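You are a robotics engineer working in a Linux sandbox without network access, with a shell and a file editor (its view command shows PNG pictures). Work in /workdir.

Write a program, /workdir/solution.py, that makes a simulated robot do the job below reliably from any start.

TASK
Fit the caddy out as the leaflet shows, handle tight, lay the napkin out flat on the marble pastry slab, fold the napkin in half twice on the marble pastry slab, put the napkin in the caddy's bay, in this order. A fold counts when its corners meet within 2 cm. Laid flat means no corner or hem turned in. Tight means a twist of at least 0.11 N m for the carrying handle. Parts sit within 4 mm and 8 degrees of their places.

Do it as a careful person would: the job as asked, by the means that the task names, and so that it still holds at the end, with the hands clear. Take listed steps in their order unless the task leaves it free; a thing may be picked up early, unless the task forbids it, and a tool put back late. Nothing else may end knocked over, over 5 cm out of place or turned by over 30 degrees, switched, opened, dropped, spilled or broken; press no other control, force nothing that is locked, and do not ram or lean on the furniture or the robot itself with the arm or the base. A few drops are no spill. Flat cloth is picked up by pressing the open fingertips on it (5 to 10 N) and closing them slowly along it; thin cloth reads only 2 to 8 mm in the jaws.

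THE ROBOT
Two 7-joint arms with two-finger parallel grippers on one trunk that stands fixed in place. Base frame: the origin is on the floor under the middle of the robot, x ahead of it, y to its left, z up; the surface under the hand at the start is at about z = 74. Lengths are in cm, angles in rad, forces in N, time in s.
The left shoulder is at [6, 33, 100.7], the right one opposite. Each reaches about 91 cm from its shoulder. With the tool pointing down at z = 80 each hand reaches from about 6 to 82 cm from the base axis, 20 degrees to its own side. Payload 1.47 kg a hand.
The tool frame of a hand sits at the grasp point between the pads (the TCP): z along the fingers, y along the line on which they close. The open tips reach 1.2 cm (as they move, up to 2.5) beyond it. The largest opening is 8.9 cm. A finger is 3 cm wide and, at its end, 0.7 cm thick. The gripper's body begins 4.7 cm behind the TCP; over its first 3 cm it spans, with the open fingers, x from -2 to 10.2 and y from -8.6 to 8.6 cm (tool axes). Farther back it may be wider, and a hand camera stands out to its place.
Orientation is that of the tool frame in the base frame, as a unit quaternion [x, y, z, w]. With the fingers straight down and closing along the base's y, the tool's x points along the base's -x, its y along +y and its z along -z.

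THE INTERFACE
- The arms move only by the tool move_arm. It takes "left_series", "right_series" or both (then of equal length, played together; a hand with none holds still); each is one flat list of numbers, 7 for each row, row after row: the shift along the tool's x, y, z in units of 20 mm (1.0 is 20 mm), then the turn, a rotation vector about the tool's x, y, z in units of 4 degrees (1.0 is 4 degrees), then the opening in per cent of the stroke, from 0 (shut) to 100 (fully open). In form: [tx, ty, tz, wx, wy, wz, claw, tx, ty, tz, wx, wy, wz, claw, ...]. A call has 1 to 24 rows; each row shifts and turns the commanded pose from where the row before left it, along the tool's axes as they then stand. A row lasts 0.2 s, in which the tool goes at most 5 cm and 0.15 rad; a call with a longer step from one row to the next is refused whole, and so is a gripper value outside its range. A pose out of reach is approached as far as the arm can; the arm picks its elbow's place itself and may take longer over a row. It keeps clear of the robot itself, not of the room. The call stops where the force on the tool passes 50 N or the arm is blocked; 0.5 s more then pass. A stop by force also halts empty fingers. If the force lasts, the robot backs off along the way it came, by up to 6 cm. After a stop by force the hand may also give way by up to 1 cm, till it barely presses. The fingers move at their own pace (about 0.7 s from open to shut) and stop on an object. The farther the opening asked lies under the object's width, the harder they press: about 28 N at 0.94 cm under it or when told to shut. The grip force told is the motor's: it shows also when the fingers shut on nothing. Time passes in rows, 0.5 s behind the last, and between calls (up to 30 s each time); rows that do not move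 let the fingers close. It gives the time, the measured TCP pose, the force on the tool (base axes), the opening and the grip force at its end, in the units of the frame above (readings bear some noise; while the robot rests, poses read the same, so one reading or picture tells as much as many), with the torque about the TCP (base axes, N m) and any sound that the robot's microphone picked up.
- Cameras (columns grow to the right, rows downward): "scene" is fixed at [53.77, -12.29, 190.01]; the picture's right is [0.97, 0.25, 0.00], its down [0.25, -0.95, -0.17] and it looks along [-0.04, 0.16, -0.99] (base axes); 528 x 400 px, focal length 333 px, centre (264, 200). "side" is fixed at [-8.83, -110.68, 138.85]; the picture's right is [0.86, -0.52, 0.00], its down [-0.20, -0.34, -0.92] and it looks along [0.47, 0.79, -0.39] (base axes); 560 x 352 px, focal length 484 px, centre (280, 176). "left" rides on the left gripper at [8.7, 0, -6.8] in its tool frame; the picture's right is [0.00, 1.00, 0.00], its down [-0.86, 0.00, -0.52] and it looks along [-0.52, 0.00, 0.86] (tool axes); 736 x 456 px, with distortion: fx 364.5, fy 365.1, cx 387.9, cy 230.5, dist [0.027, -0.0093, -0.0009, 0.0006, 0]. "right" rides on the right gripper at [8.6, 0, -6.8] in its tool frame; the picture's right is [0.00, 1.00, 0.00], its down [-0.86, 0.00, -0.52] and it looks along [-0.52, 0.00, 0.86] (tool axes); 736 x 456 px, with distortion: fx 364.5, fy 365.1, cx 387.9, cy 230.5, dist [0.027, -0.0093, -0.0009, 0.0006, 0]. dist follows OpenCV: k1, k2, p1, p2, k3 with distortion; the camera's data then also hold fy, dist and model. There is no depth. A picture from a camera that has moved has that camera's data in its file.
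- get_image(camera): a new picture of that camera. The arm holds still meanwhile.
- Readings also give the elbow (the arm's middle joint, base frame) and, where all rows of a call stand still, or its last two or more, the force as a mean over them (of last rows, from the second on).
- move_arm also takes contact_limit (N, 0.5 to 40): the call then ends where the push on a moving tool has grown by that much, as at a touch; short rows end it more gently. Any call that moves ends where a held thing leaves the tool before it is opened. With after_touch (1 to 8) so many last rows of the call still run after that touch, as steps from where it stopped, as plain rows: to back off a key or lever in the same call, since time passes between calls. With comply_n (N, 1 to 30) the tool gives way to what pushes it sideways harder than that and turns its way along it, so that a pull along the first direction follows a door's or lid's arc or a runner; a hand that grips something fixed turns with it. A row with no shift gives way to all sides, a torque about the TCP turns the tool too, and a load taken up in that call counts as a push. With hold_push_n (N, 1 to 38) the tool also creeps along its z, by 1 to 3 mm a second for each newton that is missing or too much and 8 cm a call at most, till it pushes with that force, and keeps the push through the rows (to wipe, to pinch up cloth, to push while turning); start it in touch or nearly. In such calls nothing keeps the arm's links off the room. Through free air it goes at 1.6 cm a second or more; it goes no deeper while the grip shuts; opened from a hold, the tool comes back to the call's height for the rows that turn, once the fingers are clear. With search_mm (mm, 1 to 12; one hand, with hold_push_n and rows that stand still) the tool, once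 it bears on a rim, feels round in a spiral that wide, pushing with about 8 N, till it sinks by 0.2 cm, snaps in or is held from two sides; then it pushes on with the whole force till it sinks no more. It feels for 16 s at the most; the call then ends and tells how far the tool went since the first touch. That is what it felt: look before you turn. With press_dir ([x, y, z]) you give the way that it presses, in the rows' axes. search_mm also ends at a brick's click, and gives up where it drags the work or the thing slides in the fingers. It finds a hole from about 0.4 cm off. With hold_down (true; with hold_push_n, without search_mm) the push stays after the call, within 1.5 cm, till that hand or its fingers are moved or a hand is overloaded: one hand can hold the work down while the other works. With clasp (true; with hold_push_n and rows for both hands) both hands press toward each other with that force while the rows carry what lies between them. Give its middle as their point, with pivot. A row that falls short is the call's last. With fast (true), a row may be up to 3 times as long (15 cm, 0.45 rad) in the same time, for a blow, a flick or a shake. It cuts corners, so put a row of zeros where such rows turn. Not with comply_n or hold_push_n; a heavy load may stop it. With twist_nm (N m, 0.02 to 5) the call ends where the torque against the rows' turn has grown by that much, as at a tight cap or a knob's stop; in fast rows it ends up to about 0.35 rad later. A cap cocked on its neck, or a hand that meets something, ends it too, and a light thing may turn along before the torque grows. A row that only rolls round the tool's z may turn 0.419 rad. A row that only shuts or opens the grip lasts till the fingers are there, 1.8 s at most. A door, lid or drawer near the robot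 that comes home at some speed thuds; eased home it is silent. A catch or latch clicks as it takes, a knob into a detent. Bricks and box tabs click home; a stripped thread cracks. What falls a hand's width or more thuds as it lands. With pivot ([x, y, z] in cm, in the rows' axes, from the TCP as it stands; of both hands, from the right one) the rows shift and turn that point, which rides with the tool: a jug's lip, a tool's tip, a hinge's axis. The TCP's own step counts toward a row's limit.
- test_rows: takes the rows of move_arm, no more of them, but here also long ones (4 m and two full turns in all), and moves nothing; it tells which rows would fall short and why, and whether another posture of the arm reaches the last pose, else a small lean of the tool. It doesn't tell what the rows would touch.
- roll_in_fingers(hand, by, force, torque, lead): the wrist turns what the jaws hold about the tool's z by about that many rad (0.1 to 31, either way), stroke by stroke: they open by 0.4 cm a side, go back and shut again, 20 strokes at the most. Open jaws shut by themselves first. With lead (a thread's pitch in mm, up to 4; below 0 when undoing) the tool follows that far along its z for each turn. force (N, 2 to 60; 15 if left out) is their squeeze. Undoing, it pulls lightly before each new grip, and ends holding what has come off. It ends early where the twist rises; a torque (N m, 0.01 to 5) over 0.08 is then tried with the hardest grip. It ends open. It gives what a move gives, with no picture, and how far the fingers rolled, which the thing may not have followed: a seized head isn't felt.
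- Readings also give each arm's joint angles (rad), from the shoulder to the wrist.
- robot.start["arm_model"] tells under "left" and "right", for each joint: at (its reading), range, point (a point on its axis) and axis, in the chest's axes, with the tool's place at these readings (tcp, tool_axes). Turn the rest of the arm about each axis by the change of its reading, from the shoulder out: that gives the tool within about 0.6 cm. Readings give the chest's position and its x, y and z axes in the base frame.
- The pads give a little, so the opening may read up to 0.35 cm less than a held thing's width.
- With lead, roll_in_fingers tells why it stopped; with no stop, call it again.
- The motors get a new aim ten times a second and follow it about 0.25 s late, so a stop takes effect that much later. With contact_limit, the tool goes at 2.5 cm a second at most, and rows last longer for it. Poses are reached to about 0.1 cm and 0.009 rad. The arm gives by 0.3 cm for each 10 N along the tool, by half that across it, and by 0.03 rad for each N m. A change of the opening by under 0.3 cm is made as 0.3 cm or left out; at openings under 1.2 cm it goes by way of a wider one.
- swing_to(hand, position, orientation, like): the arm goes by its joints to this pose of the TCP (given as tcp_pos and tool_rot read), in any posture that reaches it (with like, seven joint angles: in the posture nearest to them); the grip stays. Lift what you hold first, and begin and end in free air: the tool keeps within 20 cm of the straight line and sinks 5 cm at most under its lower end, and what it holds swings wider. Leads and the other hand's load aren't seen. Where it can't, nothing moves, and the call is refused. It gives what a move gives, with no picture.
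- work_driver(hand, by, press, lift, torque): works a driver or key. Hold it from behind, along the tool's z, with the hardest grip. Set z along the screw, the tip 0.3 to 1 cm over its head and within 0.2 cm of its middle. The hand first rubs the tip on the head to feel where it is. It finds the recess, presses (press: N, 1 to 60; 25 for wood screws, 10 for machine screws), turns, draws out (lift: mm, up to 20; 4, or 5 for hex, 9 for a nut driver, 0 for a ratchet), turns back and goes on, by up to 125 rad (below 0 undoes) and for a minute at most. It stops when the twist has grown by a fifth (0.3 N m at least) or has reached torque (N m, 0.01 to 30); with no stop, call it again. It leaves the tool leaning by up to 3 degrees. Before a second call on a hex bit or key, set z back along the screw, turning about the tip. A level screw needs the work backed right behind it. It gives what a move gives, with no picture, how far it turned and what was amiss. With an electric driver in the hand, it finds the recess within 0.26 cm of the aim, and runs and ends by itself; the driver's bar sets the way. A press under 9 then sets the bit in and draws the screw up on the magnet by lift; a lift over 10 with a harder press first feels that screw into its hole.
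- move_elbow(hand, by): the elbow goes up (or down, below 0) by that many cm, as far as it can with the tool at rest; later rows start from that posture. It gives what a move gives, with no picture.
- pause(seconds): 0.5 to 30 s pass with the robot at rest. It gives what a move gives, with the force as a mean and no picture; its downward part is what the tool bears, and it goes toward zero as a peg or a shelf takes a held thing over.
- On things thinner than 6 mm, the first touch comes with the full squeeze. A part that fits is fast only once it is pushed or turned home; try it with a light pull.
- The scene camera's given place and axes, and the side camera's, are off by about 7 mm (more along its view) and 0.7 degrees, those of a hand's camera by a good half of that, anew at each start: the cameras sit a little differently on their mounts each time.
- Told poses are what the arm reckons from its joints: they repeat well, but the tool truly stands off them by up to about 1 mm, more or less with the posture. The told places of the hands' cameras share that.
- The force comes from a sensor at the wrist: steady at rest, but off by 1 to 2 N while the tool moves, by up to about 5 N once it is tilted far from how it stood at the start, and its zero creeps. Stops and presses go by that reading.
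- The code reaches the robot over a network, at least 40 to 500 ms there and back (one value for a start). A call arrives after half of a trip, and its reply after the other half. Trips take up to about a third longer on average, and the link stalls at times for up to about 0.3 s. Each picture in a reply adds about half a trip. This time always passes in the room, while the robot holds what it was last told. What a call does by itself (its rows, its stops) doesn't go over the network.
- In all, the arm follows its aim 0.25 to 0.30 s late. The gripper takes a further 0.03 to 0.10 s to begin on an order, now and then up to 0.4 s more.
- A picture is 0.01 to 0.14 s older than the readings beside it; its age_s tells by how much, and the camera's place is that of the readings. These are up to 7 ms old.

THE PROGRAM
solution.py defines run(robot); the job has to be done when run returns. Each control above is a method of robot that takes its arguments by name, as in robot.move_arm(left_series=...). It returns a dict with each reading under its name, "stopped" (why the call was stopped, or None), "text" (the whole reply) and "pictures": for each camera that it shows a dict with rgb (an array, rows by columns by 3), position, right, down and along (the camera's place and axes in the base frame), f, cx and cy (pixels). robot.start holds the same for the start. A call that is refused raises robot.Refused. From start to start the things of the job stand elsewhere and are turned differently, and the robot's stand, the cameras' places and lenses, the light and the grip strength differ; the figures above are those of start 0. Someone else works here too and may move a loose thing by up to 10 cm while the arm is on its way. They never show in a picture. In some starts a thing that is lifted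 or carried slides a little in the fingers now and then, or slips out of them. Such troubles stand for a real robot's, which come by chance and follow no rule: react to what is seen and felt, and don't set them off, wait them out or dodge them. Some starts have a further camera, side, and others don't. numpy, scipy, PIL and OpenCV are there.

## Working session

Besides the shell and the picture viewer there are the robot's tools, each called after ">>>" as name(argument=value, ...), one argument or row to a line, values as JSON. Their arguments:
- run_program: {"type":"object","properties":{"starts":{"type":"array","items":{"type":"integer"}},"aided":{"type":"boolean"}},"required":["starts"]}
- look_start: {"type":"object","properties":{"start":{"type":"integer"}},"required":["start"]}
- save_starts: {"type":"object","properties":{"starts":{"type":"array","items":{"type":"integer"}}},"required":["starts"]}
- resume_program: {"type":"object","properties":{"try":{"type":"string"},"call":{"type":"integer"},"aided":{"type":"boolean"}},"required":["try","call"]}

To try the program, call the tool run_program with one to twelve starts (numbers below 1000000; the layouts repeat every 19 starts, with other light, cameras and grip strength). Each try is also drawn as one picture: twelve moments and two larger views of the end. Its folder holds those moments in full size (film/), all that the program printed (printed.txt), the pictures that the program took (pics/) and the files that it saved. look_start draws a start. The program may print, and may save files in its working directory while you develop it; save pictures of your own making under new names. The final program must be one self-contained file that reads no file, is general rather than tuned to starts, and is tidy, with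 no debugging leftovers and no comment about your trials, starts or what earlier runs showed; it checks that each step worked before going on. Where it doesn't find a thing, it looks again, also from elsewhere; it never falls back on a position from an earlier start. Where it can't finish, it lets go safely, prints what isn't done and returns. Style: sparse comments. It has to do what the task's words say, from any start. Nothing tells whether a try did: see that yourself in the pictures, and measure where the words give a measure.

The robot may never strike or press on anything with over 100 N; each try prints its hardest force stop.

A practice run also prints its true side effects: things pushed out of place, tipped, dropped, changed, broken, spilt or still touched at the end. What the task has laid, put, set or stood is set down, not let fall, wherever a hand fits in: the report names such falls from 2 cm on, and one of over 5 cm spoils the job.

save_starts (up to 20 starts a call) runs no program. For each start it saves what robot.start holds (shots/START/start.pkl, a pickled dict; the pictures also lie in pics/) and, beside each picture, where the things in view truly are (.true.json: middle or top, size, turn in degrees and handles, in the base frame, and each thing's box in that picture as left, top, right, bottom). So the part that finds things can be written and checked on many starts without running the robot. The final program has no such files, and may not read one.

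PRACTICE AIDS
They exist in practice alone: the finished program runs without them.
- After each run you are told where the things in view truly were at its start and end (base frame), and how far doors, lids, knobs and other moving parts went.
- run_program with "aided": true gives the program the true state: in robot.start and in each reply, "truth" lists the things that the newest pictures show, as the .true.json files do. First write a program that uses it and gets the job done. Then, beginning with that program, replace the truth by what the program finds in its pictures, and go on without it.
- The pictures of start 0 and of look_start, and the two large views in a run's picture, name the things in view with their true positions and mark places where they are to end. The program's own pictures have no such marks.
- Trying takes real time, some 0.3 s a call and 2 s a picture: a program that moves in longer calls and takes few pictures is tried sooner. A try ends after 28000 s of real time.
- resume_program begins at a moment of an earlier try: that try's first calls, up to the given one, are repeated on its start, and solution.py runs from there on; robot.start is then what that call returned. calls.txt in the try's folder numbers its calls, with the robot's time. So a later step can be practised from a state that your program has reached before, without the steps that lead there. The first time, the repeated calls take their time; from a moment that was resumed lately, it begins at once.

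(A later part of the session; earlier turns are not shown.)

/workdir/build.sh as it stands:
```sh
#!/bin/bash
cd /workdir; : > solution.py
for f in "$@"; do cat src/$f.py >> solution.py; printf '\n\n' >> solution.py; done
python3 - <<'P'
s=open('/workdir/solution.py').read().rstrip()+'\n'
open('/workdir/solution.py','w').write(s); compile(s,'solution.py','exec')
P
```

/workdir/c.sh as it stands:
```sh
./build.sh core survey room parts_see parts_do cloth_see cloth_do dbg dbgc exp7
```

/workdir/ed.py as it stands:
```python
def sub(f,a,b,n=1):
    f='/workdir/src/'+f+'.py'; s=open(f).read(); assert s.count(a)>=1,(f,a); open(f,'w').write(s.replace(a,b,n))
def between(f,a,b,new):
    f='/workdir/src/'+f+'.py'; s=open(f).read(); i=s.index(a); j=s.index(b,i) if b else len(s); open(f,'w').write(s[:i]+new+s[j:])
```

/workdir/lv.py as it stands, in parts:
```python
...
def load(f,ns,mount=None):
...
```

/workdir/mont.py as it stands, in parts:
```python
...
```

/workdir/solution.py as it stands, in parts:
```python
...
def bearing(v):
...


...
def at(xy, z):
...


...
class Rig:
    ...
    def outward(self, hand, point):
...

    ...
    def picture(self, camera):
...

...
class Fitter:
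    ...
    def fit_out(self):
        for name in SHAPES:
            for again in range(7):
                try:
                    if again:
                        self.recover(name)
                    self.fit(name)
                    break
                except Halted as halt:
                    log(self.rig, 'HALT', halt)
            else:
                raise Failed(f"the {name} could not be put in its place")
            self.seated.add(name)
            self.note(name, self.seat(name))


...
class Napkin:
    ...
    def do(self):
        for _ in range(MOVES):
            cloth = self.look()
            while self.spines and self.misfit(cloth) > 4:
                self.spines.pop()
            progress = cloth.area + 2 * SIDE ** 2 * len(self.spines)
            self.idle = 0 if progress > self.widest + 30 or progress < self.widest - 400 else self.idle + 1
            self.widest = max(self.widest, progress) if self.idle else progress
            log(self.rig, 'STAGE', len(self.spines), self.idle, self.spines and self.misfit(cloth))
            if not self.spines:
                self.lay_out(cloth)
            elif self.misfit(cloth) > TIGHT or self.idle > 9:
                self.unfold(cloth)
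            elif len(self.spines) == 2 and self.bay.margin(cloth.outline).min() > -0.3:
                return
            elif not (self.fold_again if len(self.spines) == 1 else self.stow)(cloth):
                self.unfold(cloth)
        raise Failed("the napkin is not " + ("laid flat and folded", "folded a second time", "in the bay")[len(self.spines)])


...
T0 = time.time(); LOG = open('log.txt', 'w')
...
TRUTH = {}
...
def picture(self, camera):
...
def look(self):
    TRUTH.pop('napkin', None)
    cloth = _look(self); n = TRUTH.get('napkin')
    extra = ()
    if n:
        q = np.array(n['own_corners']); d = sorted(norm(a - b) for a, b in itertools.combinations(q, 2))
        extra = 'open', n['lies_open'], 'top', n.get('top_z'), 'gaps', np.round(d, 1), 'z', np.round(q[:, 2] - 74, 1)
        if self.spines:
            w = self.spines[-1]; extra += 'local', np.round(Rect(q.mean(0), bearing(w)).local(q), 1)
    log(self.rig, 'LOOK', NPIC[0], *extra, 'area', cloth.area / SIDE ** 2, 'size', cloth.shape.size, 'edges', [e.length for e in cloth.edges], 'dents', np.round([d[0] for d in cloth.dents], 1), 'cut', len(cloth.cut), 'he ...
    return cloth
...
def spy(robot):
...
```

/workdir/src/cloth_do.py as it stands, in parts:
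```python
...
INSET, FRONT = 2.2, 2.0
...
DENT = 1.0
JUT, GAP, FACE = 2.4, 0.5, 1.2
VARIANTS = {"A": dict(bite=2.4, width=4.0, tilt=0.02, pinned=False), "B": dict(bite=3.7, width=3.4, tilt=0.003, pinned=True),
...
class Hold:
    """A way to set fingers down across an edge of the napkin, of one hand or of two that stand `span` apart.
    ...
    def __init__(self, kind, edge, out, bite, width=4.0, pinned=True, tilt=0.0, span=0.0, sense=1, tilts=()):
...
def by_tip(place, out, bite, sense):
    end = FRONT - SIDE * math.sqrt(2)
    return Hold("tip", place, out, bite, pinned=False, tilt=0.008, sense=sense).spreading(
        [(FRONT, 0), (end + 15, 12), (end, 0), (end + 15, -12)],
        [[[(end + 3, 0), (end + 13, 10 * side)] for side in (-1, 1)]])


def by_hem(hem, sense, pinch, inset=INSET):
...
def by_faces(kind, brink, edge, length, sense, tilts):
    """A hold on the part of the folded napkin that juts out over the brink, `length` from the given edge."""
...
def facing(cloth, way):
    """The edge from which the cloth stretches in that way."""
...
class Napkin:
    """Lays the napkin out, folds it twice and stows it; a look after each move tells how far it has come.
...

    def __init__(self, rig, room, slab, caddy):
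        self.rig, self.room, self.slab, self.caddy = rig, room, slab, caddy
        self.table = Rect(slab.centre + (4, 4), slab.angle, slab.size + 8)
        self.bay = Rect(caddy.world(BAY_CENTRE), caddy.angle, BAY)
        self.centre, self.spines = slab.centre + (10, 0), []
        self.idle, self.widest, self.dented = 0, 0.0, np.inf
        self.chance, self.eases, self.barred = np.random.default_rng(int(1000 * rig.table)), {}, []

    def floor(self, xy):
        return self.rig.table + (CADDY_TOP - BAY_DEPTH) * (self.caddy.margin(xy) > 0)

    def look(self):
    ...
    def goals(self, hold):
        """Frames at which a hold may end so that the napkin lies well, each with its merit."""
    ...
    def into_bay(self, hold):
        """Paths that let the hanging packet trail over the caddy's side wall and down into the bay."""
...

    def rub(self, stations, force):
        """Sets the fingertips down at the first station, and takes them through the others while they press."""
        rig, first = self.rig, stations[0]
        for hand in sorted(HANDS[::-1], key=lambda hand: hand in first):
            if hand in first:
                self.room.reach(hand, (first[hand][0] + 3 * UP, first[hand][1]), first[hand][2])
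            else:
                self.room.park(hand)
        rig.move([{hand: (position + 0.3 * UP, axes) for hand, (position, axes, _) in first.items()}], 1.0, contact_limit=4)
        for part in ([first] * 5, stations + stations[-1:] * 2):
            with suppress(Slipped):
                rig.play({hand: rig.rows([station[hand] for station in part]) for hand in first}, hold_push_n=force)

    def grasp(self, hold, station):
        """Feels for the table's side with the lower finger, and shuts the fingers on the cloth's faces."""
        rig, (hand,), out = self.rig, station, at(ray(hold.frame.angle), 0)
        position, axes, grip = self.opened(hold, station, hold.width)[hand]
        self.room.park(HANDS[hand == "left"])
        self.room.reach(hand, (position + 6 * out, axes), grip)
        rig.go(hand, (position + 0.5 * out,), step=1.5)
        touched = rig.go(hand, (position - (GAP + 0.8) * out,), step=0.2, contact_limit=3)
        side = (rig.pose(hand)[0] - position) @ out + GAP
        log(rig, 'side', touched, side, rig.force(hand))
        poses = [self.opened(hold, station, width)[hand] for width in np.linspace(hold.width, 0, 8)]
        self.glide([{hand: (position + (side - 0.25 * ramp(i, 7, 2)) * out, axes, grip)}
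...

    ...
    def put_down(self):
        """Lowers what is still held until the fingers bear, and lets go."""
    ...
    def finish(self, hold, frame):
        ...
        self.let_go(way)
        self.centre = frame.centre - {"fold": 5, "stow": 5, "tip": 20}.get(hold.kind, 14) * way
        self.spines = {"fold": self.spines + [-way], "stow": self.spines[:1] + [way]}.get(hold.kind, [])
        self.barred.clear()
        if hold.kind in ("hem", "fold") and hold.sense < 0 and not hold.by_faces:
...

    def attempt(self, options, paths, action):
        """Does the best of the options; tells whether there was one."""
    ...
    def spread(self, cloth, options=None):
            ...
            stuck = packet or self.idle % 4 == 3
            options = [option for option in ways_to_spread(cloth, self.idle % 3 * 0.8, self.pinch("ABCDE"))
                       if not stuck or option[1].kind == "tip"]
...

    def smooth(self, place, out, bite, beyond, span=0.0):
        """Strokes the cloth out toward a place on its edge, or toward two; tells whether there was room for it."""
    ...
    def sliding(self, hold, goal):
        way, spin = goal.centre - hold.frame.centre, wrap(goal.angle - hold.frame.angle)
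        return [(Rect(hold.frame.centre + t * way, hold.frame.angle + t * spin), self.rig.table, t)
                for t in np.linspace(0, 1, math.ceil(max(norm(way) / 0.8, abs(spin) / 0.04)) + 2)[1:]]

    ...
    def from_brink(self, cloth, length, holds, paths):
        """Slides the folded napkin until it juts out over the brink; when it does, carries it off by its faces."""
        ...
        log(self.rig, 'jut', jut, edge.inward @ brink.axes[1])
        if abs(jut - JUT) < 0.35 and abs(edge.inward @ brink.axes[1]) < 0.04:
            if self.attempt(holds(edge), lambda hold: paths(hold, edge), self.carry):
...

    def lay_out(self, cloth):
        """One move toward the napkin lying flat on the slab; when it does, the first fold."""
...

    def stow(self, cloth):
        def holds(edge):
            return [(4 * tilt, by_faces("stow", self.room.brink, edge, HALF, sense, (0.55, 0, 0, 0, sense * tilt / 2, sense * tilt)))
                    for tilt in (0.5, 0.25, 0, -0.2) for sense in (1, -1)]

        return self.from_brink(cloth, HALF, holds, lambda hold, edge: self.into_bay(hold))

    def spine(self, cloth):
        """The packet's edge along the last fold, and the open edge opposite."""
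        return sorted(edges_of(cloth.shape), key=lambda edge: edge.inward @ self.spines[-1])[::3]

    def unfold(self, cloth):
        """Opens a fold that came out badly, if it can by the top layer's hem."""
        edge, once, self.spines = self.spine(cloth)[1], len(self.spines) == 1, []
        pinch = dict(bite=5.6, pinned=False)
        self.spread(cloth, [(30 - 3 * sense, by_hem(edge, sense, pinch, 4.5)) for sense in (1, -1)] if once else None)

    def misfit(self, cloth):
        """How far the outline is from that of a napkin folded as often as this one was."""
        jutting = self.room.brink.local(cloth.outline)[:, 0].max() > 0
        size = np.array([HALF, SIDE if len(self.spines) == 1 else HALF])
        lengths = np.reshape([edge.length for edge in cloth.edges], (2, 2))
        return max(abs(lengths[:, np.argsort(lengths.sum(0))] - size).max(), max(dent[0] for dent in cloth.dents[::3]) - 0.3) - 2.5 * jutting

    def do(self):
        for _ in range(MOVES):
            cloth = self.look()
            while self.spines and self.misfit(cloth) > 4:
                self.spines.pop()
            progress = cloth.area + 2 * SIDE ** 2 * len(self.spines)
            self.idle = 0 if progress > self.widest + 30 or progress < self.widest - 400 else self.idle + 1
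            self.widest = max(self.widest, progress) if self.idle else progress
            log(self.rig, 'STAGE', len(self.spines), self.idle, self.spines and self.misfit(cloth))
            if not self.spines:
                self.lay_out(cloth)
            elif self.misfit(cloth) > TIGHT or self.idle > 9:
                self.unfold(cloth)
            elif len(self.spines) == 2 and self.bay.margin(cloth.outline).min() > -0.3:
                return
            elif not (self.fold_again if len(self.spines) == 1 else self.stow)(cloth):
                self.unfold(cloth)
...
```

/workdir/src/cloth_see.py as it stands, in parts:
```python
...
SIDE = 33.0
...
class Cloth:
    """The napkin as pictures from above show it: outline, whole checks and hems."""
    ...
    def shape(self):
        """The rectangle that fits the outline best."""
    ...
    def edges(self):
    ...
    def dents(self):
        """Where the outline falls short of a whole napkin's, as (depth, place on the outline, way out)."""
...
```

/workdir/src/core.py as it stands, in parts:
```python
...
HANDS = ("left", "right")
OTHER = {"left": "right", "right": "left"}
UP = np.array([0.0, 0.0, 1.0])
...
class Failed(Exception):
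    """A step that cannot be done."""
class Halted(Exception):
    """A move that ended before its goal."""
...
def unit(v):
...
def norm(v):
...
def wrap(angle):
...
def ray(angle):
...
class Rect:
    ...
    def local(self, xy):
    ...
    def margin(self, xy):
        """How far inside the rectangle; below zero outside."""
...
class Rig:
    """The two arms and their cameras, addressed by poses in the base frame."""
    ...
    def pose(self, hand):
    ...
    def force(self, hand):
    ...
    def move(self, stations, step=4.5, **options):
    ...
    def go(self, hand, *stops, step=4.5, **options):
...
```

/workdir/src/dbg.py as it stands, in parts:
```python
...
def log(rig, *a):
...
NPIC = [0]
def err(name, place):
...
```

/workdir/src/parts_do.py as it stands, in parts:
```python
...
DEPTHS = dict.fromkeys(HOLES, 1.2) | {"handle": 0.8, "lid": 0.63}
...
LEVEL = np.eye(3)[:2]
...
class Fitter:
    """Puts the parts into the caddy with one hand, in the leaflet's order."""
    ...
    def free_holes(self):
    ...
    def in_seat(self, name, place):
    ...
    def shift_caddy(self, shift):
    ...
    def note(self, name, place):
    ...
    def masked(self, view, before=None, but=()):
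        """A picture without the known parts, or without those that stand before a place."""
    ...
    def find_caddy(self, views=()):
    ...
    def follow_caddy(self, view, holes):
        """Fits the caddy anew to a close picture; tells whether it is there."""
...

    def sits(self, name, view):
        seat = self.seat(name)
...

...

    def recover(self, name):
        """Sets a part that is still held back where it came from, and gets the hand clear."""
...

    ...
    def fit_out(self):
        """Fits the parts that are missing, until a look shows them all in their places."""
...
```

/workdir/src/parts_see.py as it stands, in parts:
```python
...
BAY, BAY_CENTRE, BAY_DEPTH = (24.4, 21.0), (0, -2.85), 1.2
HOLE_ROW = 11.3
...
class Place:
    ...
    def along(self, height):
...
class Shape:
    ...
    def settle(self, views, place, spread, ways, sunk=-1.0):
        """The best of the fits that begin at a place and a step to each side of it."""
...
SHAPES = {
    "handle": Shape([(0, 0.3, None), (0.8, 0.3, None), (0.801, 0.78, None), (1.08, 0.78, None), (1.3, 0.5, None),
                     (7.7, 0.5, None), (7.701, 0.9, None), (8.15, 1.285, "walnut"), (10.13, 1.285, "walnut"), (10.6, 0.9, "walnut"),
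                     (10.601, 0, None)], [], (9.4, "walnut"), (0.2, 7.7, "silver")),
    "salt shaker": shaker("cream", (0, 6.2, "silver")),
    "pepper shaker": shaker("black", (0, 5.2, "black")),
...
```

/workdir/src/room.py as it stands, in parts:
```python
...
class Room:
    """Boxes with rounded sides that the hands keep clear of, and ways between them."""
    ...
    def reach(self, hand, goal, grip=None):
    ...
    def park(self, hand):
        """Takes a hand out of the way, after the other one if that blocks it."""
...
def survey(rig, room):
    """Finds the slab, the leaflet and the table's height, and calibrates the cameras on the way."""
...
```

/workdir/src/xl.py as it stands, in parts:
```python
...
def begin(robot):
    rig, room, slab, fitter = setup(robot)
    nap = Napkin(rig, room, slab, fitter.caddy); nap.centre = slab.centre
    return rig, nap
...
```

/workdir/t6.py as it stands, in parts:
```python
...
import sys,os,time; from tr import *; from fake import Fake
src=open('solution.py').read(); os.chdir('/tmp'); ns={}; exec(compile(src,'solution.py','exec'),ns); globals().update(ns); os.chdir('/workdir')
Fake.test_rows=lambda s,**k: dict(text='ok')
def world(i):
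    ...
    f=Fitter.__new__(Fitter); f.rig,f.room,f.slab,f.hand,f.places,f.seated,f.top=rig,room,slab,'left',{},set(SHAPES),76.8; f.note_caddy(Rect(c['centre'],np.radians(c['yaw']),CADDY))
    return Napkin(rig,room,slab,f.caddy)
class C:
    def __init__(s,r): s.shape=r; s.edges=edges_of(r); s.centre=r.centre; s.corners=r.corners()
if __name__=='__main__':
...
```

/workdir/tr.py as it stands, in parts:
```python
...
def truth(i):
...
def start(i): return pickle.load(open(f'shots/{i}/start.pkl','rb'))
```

```bash
cd /workdir && cp src/cloth_do.py src/cloth_do_058.py && cat > /tmp/e.py <<'E'
import sys; sys.path.insert(0,'/workdir')
from ed import *
between('parts_do','    def sits(self, name, view):','    def recover(self, name):','''    def seen(self, name, view):
        """Where a picture shows a part that should sit in its place."""
        seat = self.seat(name)
        place = SHAPES[name].settle([self.masked(view, seat.along(SHAPES[name].height / 2), [name, "mustard pot"])],
                                    seat, (0.25, 0.25, 0.02), 0.25 * LEVEL, DEPTHS[name] + 0.02)
        log(self.rig, 'seated', NPIC[0], name, place.foot - seat.foot, place.tilt, place.edges, place.score, 'ERR', err(name, place), 'GOAL', err(name, seat))
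        return place

    def sits(self, name, view):
        place = self.seen(name, view)
        return place.shown and self.in_seat(name, place)

    def confirm(self, name):
        """Checks with the hand just above it that a part sits in its place."""
        view = self.rig.look(self.hand)
        self.note(name, self.seat(name))
        there = name == "lid" or self.follow_caddy(view, [hole for hole in self.free_holes() if hole != name])
        if not (there and self.sits(name, view)):
            raise Halted(f"the {name} does not sit in its place")

    def misplaced(self):
        """Looks the fitted caddy over; gives the parts that show in their places from no side."""
        names = list(SHAPES)
        for offset in ((0, -16), (0, 14), (-12, -8), (12, 8)):
            view = self.room.view(self.hand, self.caddy.world((0, HOLE_ROW - 3)), 36, offset @ self.caddy.axes)
            if not self.follow_caddy(view, []):
                self.find_caddy()
            shifts = [place.foot - self.seat(name).foot for name in SHAPES if (place := self.seen(name, view)).shown]
            if len(shifts) > 2:
                self.shift_caddy(np.median(shifts, 0))
            if not (names := [name for name in names if not self.sits(name, view)]):
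                break
        return names

''')
sub('cloth_do','[(FRONT, 0), (end + 15, 12), (end, 0), (end + 15, -12)]','[(FRONT, 0), (end + 17, 16), (end, 0), (end + 17, -16)]')
between('cloth_do','    def __init__(self, rig, room, slab, caddy):','        self.centre, self.spines','''    def __init__(self, rig, room, slab, fitter):
        self.rig, self.room, self.slab, self.fitter = rig, room, slab, fitter
        self.table = Rect(slab.centre + (4, 4), slab.angle, slab.size + 8)
''')
sub('cloth_do','''    def floor(self, xy):''','''    @property
    def caddy(self):
        return self.fitter.caddy

    @property
    def bay(self):
        return Rect(self.caddy.world(BAY_CENTRE), self.caddy.angle, BAY)

    def floor(self, xy):''')
between('cloth_do','    def rub(self, stations, force):','        rig.move([{hand: (position + 0.3 * UP, axes)','''    def approach(self, goals):
        """Takes two hands that are nearly there together, else one after the other."""
        rig = self.rig
        if len(goals) == 2 and all(norm(rig.pose(hand)[0] - position) < 15 and norm(rig.pose(hand)[1] - axes) < 0.8
                                   for hand, (position, axes, _) in goals.items()):
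            return rig.move([goals])
        for hand in HANDS:
            if hand not in goals or hand == "left" and len(goals) == 2:
                self.room.park(hand)
        for hand in sorted(goals, reverse=True):
            self.room.reach(hand, goals[hand][:2], goals[hand][2])

    def rub(self, stations, force):
        """Sets the fingertips down at the first station, and takes them through the others while they press."""
        rig, first = self.rig, stations[0]
        self.approach({hand: (position + 3 * UP, axes, grip) for hand, (position, axes, grip) in first.items()})
''')
between('cloth_do','''        self.room.park(HANDS[hand == "left"])''','        poses = [self.opened','''        self.approach({hand: (position + 6 * out, axes, grip)})
        rig.go(hand, (position + 0.5 * out,), step=1.5)
        touched = rig.go(hand, (position - (GAP + 0.8) * out,), step=0.2, contact_limit=3)
        side = (rig.pose(hand)[0] - position) @ out + GAP
        log(rig, 'side', touched, side, rig.force(hand))
        self.room.brink = Rect(self.room.brink.world((side, 0)), self.room.brink.angle)
        if abs(side) > 0.6:
            rig.go(hand, (position + 6 * out,), step=1.5)
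            raise Halted("the table's side is elsewhere")
''')
E
python3 /tmp/e.py && sed -i 's/Napkin(rig, room, slab, fitter.caddy)/Napkin(rig, room, slab, fitter)/' src/exp7.py src/xl.py && sed -i 's/Napkin(rig,room,slab,f.caddy)/Napkin(rig,room,slab,f)/' t6.py && ./c.sh && cat > t7.py <<'E'
from t6 import *
for i in range(19):
    nap=world(i); out=[]
    for sense in (1,-1):
      n=0; G={}
      for a in range(0,360,60):
        h=by_tip(nap.slab.centre+12*ray(np.radians(a)),ray(np.radians(a)),4.0,sense)
        g=sorted(nap.goals(h),key=lambda x:-x[0])
        if g: n+=1; m,goal=g[0]; G[(tuple((goal.centre-nap.slab.centre).round().astype(int).tolist()),round(np.degrees(wrap(goal.angle+np.pi*(sense<0)))))]=round(m,1)
      out.append((n,G))
    print(i,out[0],out[1][0],flush=True)
E
python3 t7.py
```

```text
0 (6, {((28, 11), 15): np.float64(0.6), ((-21, 26), 120): np.float64(0.4), ((18, -17), -45): np.float64(0.7)}) 6
1 (6, {((29, 4), 0): np.float64(0.2), ((28, 10), 15): np.float64(-0.1), ((-19, -18), -135): np.float64(-0.4), ((25, -11), -30): np.float64(-0.1)}) 6
2 (6, {((29, 2), 0): np.float64(1.1), ((28, 11), 15): np.float64(0.7), ((-21, -20), -120): np.float64(0.7), ((18, -15), -45): np.float64(1.2)}) 6
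3 (6, {((29, 2), 0): np.float64(-0.6), ((28, 12), 15): np.float64(-0.9), ((-21, -20), -120): np.float64(-2.1), ((28, -5), -15): np.float64(-0.9)}) 6
4 (6, {((29, 4), 0): np.float64(-0.5), ((28, 10), 15): np.float64(-1.1), ((-22, -21), -120): np.float64(-1.9), ((28, -5), -15): np.float64(-0.9)}) 6
5 (6, {((7, -18), -60): np.float64(0.4), ((28, 15), 15): np.float64(-0.1), ((-20, -19), -120): np.float64(0.5)}) 6
6 (6, {((7, -19), -60): np.float64(1.7), ((29, 6), 0): np.float64(1.1), ((-22, 27), 120): np.float64(0.9), ((-19, -18), -120): np.float64(1.5)}) 6
7 (6, {((29, 8), 0): np.float64(0.5), ((28, 14), 15): np.float64(0.2), ((-18, -18), -120): np.float64(0.7), ((17, -14), -45): np.float64(0.5)}) 6
8 (6, {((28, 15), 15): np.float64(-0.1), ((-20, -19), -120): np.float64(0.4), ((7, -19), -60): np.float64(0.3)}) 6
9 (6, {((29, 2), 0): np.float64(0.4), ((28, 8), 15): np.float64(0.0), ((-20, -17), -135): np.float64(-0.4), ((17, -18), -45): np.float64(0.7)}) 6
10 (6, {((29, 2), 0): np.float64(-0.2), ((28, 8), 15): np.float64(-0.9), ((-19, -19), -135): np.float64(-1.8), ((26, -13), -30): np.float64(-0.5)}) 6
11 (6, {((7, -18), -60): np.float64(0.2), ((29, 4), 0): np.float64(-0.4), ((28, 15), 15): np.float64(-0.7), ((-20, -19), -120): np.float64(-0.4)}) 6
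12 (6, {((25, -8), -30): np.float64(2.0), ((18, 23), 45): np.float64(1.6), ((-19, -19), -120): np.float64(2.1)}) 6
13 (6, {((28, 13), 15): np.float64(1.0), ((-18, -17), -135): np.float64(0.8), ((6, -19), -60): np.float64(1.4)}) 6
14 (6, {((29, 2), 0): np.float64(1.2), ((28, 8), 15): np.float64(1.0), ((-18, -14), -150): np.float64(1.2)}) 6
15 (6, {((29, 2), 0): np.float64(-0.5), ((28, 10), 15): np.float64(-1.1), ((-12, -20), -120): np.float64(-4.2), ((28, -5), -15): np.float64(-0.9)}) 6
16 (6, {((18, -15), -45): np.float64(0.7), ((-20, -12), -135): np.float64(-0.2), ((-21, -18), -120): np.float64(0.6)}) 6
17 (6, {((25, 20), 30): np.float64(1.5), ((-21, -19), -120): np.float64(1.8), ((26, -9), -30): np.float64(1.7)}) 6
18 (6, {((28, 13), 15): np.float64(0.1), ((-21, -20), -120): np.float64(0.4), ((26, -10), -30): np.float64(0.4)}) 6
```

```bash
cd /workdir && cat > /tmp/e.py <<'E'
import sys; sys.path.insert(0,'/workdir')
from ed import *
sub('cloth_do','''        self.spines = {"fold": self.spines + [-way], "stow": self.spines[:1] + [way]}.get(hold.kind, [])
''','''        carried = [hold.frame.axes @ spine * (hold.sense, 1) @ frame.axes for spine in self.spines]
        self.spines = {"fold": self.spines + [-way], "stow": carried}.get(hold.kind, [])
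''')
sub('cloth_do','''hold.frame.angle + t * spin), self.rig.table, t)
''','''hold.frame.angle + t * spin), self.floor(goal.centre), t)
''')
between('cloth_do','    def stow(self, cloth):',None,'''    def stow(self, cloth):
        def holds(edge):
            return [(4 * tilt, by_faces("stow", self.room.brink, edge, HALF, sense, (0.55, 0, 0, 0, sense * tilt / 2, sense * tilt)))
                    for tilt in (0.5, 0.25, 0, -0.2) for sense in (1, -1)]

        if self.juts(cloth):
            self.room.park("right")
            self.fitter.find_caddy()
        return self.from_brink(cloth, HALF, holds, lambda hold, edge: self.into_bay(hold))

    def tuck_in(self, cloth):
        """Slides the packet to the middle of the bay."""
        holds = [Hold("slide", cloth.shape.centre, edge.inward, 2.0, 4.0, False) for edge in cloth.edges[:2]]
        spin = wrap(4 * (self.bay.angle - cloth.shape.angle)) / 4
        return self.attempt([(0, hold) for hold in holds],
                            lambda hold: [(0, self.sliding(hold, Rect(self.bay.centre, hold.frame.angle + spin)))], self.slide)

    def unfold(self, cloth):
        """Opens a fold that came out badly, if it can by the top layer's hem."""
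        edge, once, self.spines = facing(cloth, self.spines[-1]), len(self.spines) == 1, []
        pinch = dict(bite=5.6, pinned=False)
        self.spread(cloth, [(30 - 3 * sense, by_hem(edge, sense, pinch, 4.5)) for sense in (1, -1)] if once else None)

    def juts(self, cloth):
        return self.room.brink.local(cloth.outline)[:, 0].max() > 0

    def misfit(self, cloth):
        """How far the outline is from that of a napkin folded as often as this one was."""
        long = [len(self.spines) == 1 and abs(edge.way @ self.spines[0]) < 0.7 for edge in cloth.edges]
        gaps = abs(np.array([edge.length for edge in cloth.edges]) - np.where(long, SIDE, HALF))
        return max(gaps.max(), max(dent[0] for dent in cloth.dents[::3]) - 0.3) - 2.5 * self.juts(cloth)

    def open_corners(self, cloth):
        """The corners of the outline at which the napkin's own corners lie, each with its way out."""
        corners = [(edge.ends[0], -unit(edge.inward + cloth.edges[index - 1].inward)) for index, edge in enumerate(cloth.edges)]
        return sorted(corners, key=lambda corner: corner[1] @ sum(self.spines))[:3 - len(self.spines)]

    def mend(self, cloth):
        """Strokes out or undoes a fold whose corners do not meet; tells whether it had to."""
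        flaws = [] if self.juts(cloth) else [(self.gap(cloth, *corner), *corner) for corner in self.open_corners(cloth)]
        fair, limit = MEETING[len(self.spines) - 1]
        worst, before = max((flaw[0] for flaw in flaws), default=0), self.dented
        self.dented = min(worst, before)
        if fair < worst < before - 0.3 and any([self.smooth(place, out, 6.0, -0.2) for gap, place, out in flaws if gap > fair]):
            return True
        if worst > limit:
            self.unfold(cloth)
        return worst > limit

    def advance(self, cloth):
        """Makes the next move; tells whether the napkin lies folded in the bay instead."""
        on_caddy = self.caddy.margin(cloth.outline).max() > 0
        while self.spines and (self.misfit(cloth) > 4 or on_caddy and (len(self.spines) == 1 or self.bay.margin(cloth.centre) < 3)):
            self.spines.pop()
        progress = cloth.area + 2 * SIDE ** 2 * len(self.spines)
        self.idle = 0 if progress > self.widest + 30 or progress < self.widest - 400 else self.idle + 1
        self.widest = max(self.widest, progress) if self.idle else progress
        log(self.rig, 'STAGE', len(self.spines), self.idle, self.spines and self.misfit(cloth))
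        if not self.spines:
            self.lay_out(cloth)
        elif self.idle > 12 or self.misfit(cloth) > 2.5:
            self.unfold(cloth)
        elif on_caddy and self.bay.margin(cloth.corners).min() < -0.5:
            self.tuck_in(cloth) or self.unfold(cloth)
        elif not self.mend(cloth):
            if on_caddy:
                return True
            (self.fold_again if len(self.spines) == 1 else self.stow)(cloth) or self.unfold(cloth)
        return False

    def do(self):
        for _ in range(MOVES):
            try:
                if self.advance(self.look()):
                    return
            except Halted:
                self.put_down()
        raise Failed("the napkin did not come right")


MOVES, HALF = 70, 16.3
MEETING = (1.3, 1.8), (1.7, 2.0)
FOLD1, INSETS = "BC", [1.9]
''')
sub('cloth_do','self.pinch("ABCDE")','self.pinch("BCDE")',5)
E
python3 /tmp/e.py && cat > src/main.py <<'E'
# ---------------------------------------------------------------- the job

def undone(fitter, napkin):
    steps = [f"the {name} is not in its place" for name in SHAPES if not fitter or name not in fitter.seated]
    if not (fitter and fitter.tight):
        steps.append("the handle is not tight")
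    if not (napkin and napkin.stowed):
        stages = "laid flat", "folded once", "folded twice", "in the bay"
        steps.append("the napkin is not " + ", ".join(stages[len(napkin.spines) + 1 if napkin and napkin.spines else 0:]))
    return steps


def run(robot):
    rig = Rig(robot)
    room, fitter, napkin = Room(rig), None, None
    try:
        slab, views = survey(rig, room)
        fitter = Fitter(rig, room, slab, views)
        fitter.fit_out()
        napkin = Napkin(rig, room, slab, fitter)
        napkin.do()
        room.park("right")
        fitter.fit_out()
    except (Failed, Halted) as trouble:
        print(f"Stopped: {trouble}. Not done: {'; '.join(undone(fitter, napkin))}.")
        with suppress(Failed, Halted):
            if fitter and fitter.load:
                fitter.recover(fitter.load[0])
        if napkin:
            napkin.put_down()
    for hand in HANDS:
        with suppress(Halted):
            room.park(hand)
E
grep -n "self.load" src/parts_do.py
```

```text
28:        self.load, self.tight = None, False
286:        self.load = None
293:        rig, rolled, self.load = self.rig, 0.0, None
313:            self.load = None
361:        if self.load and self.holds(name):
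362:            held, (position, axes), place = self.load
366:        elif self.load:
367:            self.note(name, self.placed(self.load[0]))
379:            self.load = self.held(place), rig.pose(hand), place
380:            self.put(name, self.load[0])
```

```bash
cd /workdir && cat > src/main.py <<'E'
# ---------------------------------------------------------------- the job

def run(robot):
    rig = Rig(robot)
    room = Room(rig)
    to_do = ["fit the caddy out", "lay out, fold and stow the napkin", "look the caddy over"]
    try:
        slab, views = survey(rig, room)
        fitter = Fitter(rig, room, slab, views)
        for step in (fitter.fit_out, Napkin(rig, room, slab, fitter).do, fitter.fit_out):
            step()
            to_do.pop(0)
    except (Failed, Halted) as trouble:
        print(f"Stopped: {trouble}. Not done: {'; '.join(to_do)}.")
    for hand in HANDS:
        with suppress(Halted):
            room.park(hand)
E
cat > /tmp/e.py <<'E'
import sys; sys.path.insert(0,'/workdir')
from ed import *
sub('parts_do','''        raise Failed(f"the {name} could not be put in its place")''','''        with suppress(Halted):
            self.recover(name)
        raise Failed(f"the {name} could not be put in its place")''')
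sub('parts_do','''        names = list(SHAPES)
        for offset''','''        names = list(SHAPES)
        self.room.park(OTHER[self.hand])
        for offset''')
sub('cloth_do','''        raise Failed("the napkin did not come right")''','''        raise Failed("the napkin is not " + ("laid flat and folded", "folded a second time", "in the bay")[len(self.spines)])''')
E
python3 /tmp/e.py
cat > src/exp11.py <<'E'
CAP = 1500
def truth_gap(self, cloth, place, out):
    hand = "left" if place[1] > 14 else "right"
    self.room.park(OTHER[hand])
    o = ray(self.rig.outward(hand, place))
    self.room.view(hand, place - 3 * out + 2 * o, 24 + 6 * (self.caddy.margin(place) > 0), -3 * o)
    if hand == "left": self.room.park(hand)
    q = np.array(TRUTH['napkin']['own_corners'])
    q = q[np.argsort(np.linalg.norm(q[:, :2] - place, axis=1))[:2 * len(self.spines)]]
    gap = max(norm(a - b) for a, b in itertools.combinations(q, 2))
    log(self.rig, 'GAP', NPIC[0], len(self.spines), gap, 'place', place, 'out', out, 'spines', self.spines, 'q', np.round(at(Rect(place, bearing(out) - np.pi / 4).local(q), q[:, 2] - 74), 1))
    return gap
Napkin.gap = truth_gap
_let_go = Napkin.finish
def finish(self, hold, frame):
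    inner = self.let_go
    def let_go(way):
        inner(way)
        if hold.kind in ('fold', 'hem'):
            self.rig.picture('right'); q = np.array(TRUTH['napkin']['own_corners'])
            log(self.rig, 'RELEASED', NPIC[0], np.round(sorted(norm(a - b) for a, b in itertools.combinations(q, 2)), 1), np.round(q[:, 2] - 74, 1))
    self.let_go = let_go
    try: return _let_go(self, hold, frame)
    finally: del self.let_go
Napkin.finish = finish
_advance = Napkin.advance
def advance(self, cloth):
    if self.rig.state['time_s'] > CAP + 150 * len(self.spines): raise Failed('time cap')
    return _advance(self, cloth)
Napkin.advance = advance
_run = run
def run(robot):
    for o in robot.start.get('truth', []): TRUTH[o['name']] = o
    try: spy(robot)
    except Exception: pass
    try: _run(robot)
    except Exception: print(traceback.format_exc(), file=LOG, flush=True); print('CRASH')
    print('real', round(time.time() - T0))
E
python3 - <<'E'
import sys; sys.path.insert(0,'/workdir')
from ed import *
sub('dbgc','''    TRUTH.pop('napkin', None)
''','')
sub('dbgc',"np.round([d[0] for d in cloth.dents], 1)","np.round([d[0] for d in cloth.dents][::3 if self.spines else 1], 1)")
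E
echo './build.sh core survey room parts_see parts_do cloth_see cloth_do main dbg dbgc exp11' > f.sh; chmod +x f.sh; ./c.sh; python3 t6.py 0 3 12; ./f.sh; python3 -m pyflakes solution.py 2>/dev/null | head; cat t5.py | head -30
```

```text
import sys,os,time; from tr import *; from fake import Fake
src=open('solution.py').read(); os.chdir('/tmp'); ns={}; exec(compile(src,'solution.py','exec'),ns); globals().update(ns); os.chdir('/workdir')
TN={'handle':'carrying handle','lid':'mustard pot lid'}
for i in map(int,sys.argv[1:]):
    T=truth(i); rob=Fake(start(i)); rig=Rig(rob); room=Room(rig); ns['LOG']=open(os.devnull,'w'); slab=Rect(T['marble pastry slab']['top'],0,SLAB)
    L=T.get('caddy leaflet')
    if L:
        for level in range(1,5): room.add(f"leaflet {level}", Rect(L['centre'], np.radians(L['yaw']+90), (LEAFLET[0] * (1.25 - level / 4), LEAFLET[1])), 74+ LEAFLET_HEIGHT * level / 4, 0.3)
    rig.move([{h:rig.parked(h) for h in HANDS}])
    f=Fitter.__new__(Fitter); f.rig,f.room,f.slab,f.hand,f.places,f.seated,f.top=rig,room,slab,'left',{},set(),76.8; c=T['table caddy']; f.note_caddy(Rect(c['centre'],np.radians(c['yaw']),CADDY))
    for n,sh in SHAPES.items():
        o=T.get(TN.get(n,n))
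        if o is None: continue
        t=np.radians(o['tilt']); ax=np.array([0,np.sin(t),np.cos(t)]) if i!=18 else np.array([np.sin(t),0,np.cos(t)]); f.note(n,Place(np.array(o['centre'])-ax*sh.height/2,ax))
    out=[]; t0=time.time()
    for n in list(f.places):
        p=f.places[n]; rob.thick=0
        try: pose,op=f.grasp(n,p)
        except Failed as e: out.append(str(e)); continue
        gm=room.margins('left',pose[0][None],pose[1][None],finger_shape(op),[n])[0]
        room.reach('left',(pose[0]+6*UP,pose[1]),grip=percent(op)); rob.thick=GRASPS[n][1]; rig.go('left',(*pose,0)); held=f.held(p); _,m,q=f.setting(n,held,f.seat(n).foot,f.top)
        tr=[]; _go=rig.go; rig.go=lambda h,*w,**k:(tr.extend(w),_go(h,*w,**k))[1]
        f.carry(n,held,(q[0]+3.7*UP,q[1])); rig.go=_go; rig.go('left',q); f.seated.add(n); f.note(n,f.seat(n)); rig.go('left',(q[0]+6*UP,))
        out.append('%s l%.0f g%.1f o%.1f m%.1f up%.0f'%(n[:3],np.degrees(norm(split(pose[1])[0])),gm,op-GRASPS[n][1],m,tr[0][0][2]-pose[0][2]))
    print(i,' | '.join(out),'cpu%.1f'%(time.time()-t0))Traceback (most recent call last):
  File "/workdir/t6.py", line 36, in <module>
    if nap.stow(C(sh)):
       ~~~~~~~~^^^^^^^
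  File "solution.py", line 2210, in stow
    if self.juts(cloth):
       ~~~~~~~~~^^^^^^^
  File "solution.py", line 2229, in juts
    return self.room.brink.local(cloth.outline)[:, 0].max() > 0
                                 ^^^^^^^^^^^^^
AttributeError: 'C' object has no attribute 'outline'
```

```bash
cd /workdir && sed -i 's/s.corners=r.corners()/s.corners=s.outline=r.corners()/; s/    return Napkin(rig,room,slab,f)/    f.find_caddy=lambda:None\n    return Napkin(rig,room,slab,f)/' t6.py && ./c.sh && python3 t6.py 0 3 12 && cat > t8.py <<'E'
from t6 import *
import lv,glob
ns['LOG']=sys.stdout
def go(k,spines,gap=2.2,run='058*'):
    nap=world(0); ns['LOG']=sys.stdout; v=lv.load(glob.glob(f'runs/{run}/view_{k:03d}_*')[0],ns); c=v.truth['napkin']['centre']
    cloth=Cloth([v],c,nap.floor(np.array(c))+0.4,nap.slab); nap.spines=[np.array(s,float) for s in spines]; nap.gap=lambda *a:(print(a[1:]),gap)[1]
    print('--',k,nap.advance(cloth),nap.spines); return nap,cloth
go(1,[]); nap,c=go(4,[(1,0)]); nap.advance(c); go(4,[(1,0)],1.0); go(6,[(1,0)]); go(13,[(1,0),(0,-1)]); go(13,[(1,0),(0,-1)],1.0); go(14,[(1,0),(0,-1)]); nap,c=go(22,[(0,1),(-1,0)]); nap.tuck_in(c); nap.advance(c);  go(22,[(0,1),(-1,0)],1.0)
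E
python3 t8.py | cut -c1-200
```

```text
0 caddy -173 slide r -78>-89 m7.0 l0.00/0.00/0.00 1s | hem lr 5>0 m3.5 l0.01/0.00/0.00 2s | [1.5 1.5] | fold lr 0>-180 m3.6 l0.01/0.00/0.00 0s | srl | slide r 0>0 m7.0 l0.01/0.01/0.01 0s | fold r -90>90 m3.6 l1.20/0.08/0.60 0s | slide r 0>0 m7.0 l0.01/0.01/0.01 0s | stow r -90>-173 m3.5 l1.20/0.56/0.50 0s
3 caddy -173 slide r -78>-89 m7.0 l0.00/0.00/0.00 1s | hem rl -174>-180 m4.2 l0.00/0.33/0.00 2s | [-3.5  1.5] | fold rl -180>0 m4.1 l0.00/0.00/0.15 0s | slr | slide r 0>0 m7.0 l0.01/0.01/0.01 0s | fold r -90>90 m3.1 l1.20/0.08/0.60 0s | slide r 0>0 m7.0 l0.01/0.01/0.01 0s | stow r -90>6 m4.9 l1.20/0.00/0.31 0s
12 caddy -80 slide r -78>-89 m7.0 l0.00/0.00/0.00 1s | hem lr 5>-180 m4.9 l0.01/0.04/0.00 2s | srl | [-3.5  1.5] | fold lr 0>-180 m4.5 l0.01/0.00/0.00 0s | srl | slide r 0>0 m7.0 l0.01/0.01/0.01 0s | fold r -90>90 m3.6 l1.20/0.08/0.60 0s | slide r 0>0 m7.0 l0.01/0.01/0.01 0s | stow r -90>99 m4.9 l1.20/0.00/0.30 0s
[7/0] STAGE 0 0 []
[7/0] LAY fold [60.41, -20.08] 0 29.09 sense -1 ['left', 'right'] to [-14.42, -0.02] 180 lean [0.01, 0.01] [0.0, 0.0] best [3, 'fold'] tag [3.7, 3.4, True, 0.0] cpu 0.04 tests [1]
[21/0] widths [0.4, 0.4]
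[22/0] widths [0.4, 0.4]
[26/0] widths [0.4, 0.4]
[30/0] LAY stroke [39.18, -19.55] 180 29.09 sense 1 ['right', 'left'] to [-10.32, -0.05] 180 lean [0.02, 0.01] [0.02, 0.01] best [0, 'stroke'] tag [7.8, 8.1, True, -0.01] cpu 0.05 tests [1]
-- 1 False [array([ 0.99997926, -0.00644009])]
[7/1] STAGE 1 0 0.92
(array([30.32017425, -2.93913118]), array([-0.7292214 ,  0.68427783]))
(array([ 31.03153066, -35.46555332]), array([-0.71428132, -0.6998587 ]))
[7/1] LAY stroke [34.7, -7.04] 137 0.0 sense 1 ['left'] to [-14.8, 12.46] 137 lean [0.02] [0.02] best [0, 'stroke'] tag [6.0, 5.8, True, -0.01] cpu 0.02 tests [1]
[19/1] LAY stroke [35.32, -31.27] -136 0.0 sense 1 ['right'] to [-14.18, -11.77] -136 lean [0.01] [0.01] best [0, 'stroke'] tag [6.0, 5.8, True, -0.01] cpu 0.02 tests [1]
-- 4 False [array([1., 0.])]
[35/1] STAGE 1 1 0.92
(array([30.32017425, -2.93913118]), array([-0.7292214 ,  0.68427783]))
(array([ 31.03153066, -35.46555332]), array([-0.71428132, -0.6998587 ]))
[35/2] LAY hem [34.27, -19.12] -179 23.53 sense -1 ['right', 'left'] to [12.8, 1.5] 0 lean [0.01, 0.0] [0.0, 0.0] best [34, 'hem'] tag [5.6, 4.0, False, 0.0] cpu 1.49 tests [1]
[48/2] widths [0.4, 0.4]
[49/2] widths [0.4, 0.4]
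[57/2] widths [0.4, 0.4]
[60/2] LAY stroke [58.1, -18.0] 0 23.53 sense 1 ['left', 'right'] to [8.6, 1.5] 0 lean [0.0, 0.0] [0.0, 0.0] best [0, 'stroke'] tag [7.8, 8.1, True, -0.01] cpu 0.05 tests [1]
[7/2] STAGE 1 0 0.92
(array([30.32017425, -2.93913118]), array([-0.7292214 ,  0.68427783]))
(array([ 31.03153066, -35.46555332]), array([-0.71428132, -0.6998587 ]))
[7/2] jut -8.21 0.02
[7/3] LAY slide [39.13, -29.59] 1 0.0 sense 1 ['right'] to [-10.24, -20.7] 0 lean [0.01] [0.01] best [0, 'slide'] tag [2.0, 4.0, False, 0.0] cpu 0.01 tests [1, 1]
-- 4 False [array([1., 0.])]
[7/3] STAGE 1 0 0.09
[7/3] jut 2.05 0.0
[7/3] LAY slide [39.54, -39.85] 0 0.0 sense 1 ['right'] to [-9.93, -20.7] 0 lean [0.01] [0.01] best [0, 'slide'] tag [2.0, 4.0, False, 0.0] cpu 0.01 tests [1, 1]
-- 6 False [array([1., 0.])]
[7/3] STAGE 2 0 0.91
(array([ 30.88088435, -12.65462506]), array([-0.73293917,  0.68029418]))
[7/3] LAY stroke [35.28, -16.74] 137 0.0 sense 1 ['right'] to [-14.22, 2.76] 137 lean [0.01] [0.01] best [0, 'stroke'] tag [6.0, 5.8, True, -0.01] cpu 0.02 tests [1]
-- 13 False [array([1., 0.]), array([ 0., -1.])]
[7/3] STAGE 2 0 0.91
(array([ 30.88088435, -12.65462506]), array([-0.73293917,  0.68029418]))
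[7/3] jut -15.33 0.02
[7/3] LAY slide [39.41, -22.47] 1 0.0 sense 1 ['right'] to [-9.99, -20.7] 0 lean [0.01] [0.01] best [0, 'slide'] tag [2.0, 4.0, False, 0.0] cpu 0.02 tests [1, 1]
-- 13 False [array([1., 0.]), array([ 0., -1.])]
[7/3] STAGE 2 0 -1.7
[7/3] jut 2.44 -0.0
[7/3] LAY stow [39.69, -44.3] -90 0.0 sense 1 ['right'] to [-6.26, 38.98] -173 lean [1.2] [0.5] best [2, 'stow'] tag [1.94, 5.5, -0.36, 1.2] cpu 0.07 tests [1]
[15/3] side False -0.8 [0.0, 0.0, 0.0]
   HALTED ("the table's side is elsewhere",)
[16/3] HALT the table's side is elsewhere
-- 14 False [array([1., 0.]), array([ 0., -1.])]
[7/4] STAGE 2 0 1.35
(array([56.95062491, 13.44419686]), array([ 0.8064736, -0.5912701]))
[7/4] LAY stroke [52.11, 16.99] -36 0.0 sense 1 ['left'] to [2.61, 36.49] -36 lean [0.12] [0.12] best [0, 'stroke'] tag [6.0, 5.8, True, -0.01] cpu 0.02 tests [1]
-- 22 False [array([0., 1.]), array([-1.,  0.])]
[17/4] LAY slide [47.53, 20.6] 99 0.0 sense 1 ['right'] to [-0.15, 39.73] 96 lean [0.0] [0.0] best [0, 'slide'] tag [2.0, 4.0, False, 0.0] cpu 0.02 tests [1]
[34/4] STAGE 2 1 1.35
(array([56.95062491, 13.44419686]), array([ 0.8064736, -0.5912701]))
[34/9] LAY tip [42.92, 13.41] -125 0.0 sense -1 ['left'] to [25.72, 13.75] 30 lean [0.24] [0.36] best [3, 'tip'] tag [4.8, 4.0, False, 0.01] cpu 4.81 tests [1, 1]
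[48/9] widths [0.4]
[50/9] widths [0.4]
[60/9] widths [0.4]
[7/9] STAGE 2 0 1.35
(array([56.95062491, 13.44419686]), array([ 0.8064736, -0.5912701]))
-- 22 True [array([0., 1.]), array([-1.,  0.])]
```

```bash
cd /workdir && sed -i 's/^JUT, GAP, FACE = 2.4,/JUT, GAP, FACE = 2.35,/; s/if abs(jut - JUT) < 0.35 and/if abs(jut - JUT) < 0.45 and/' src/cloth_do.py && ./f.sh
```

```text
(no output)
```

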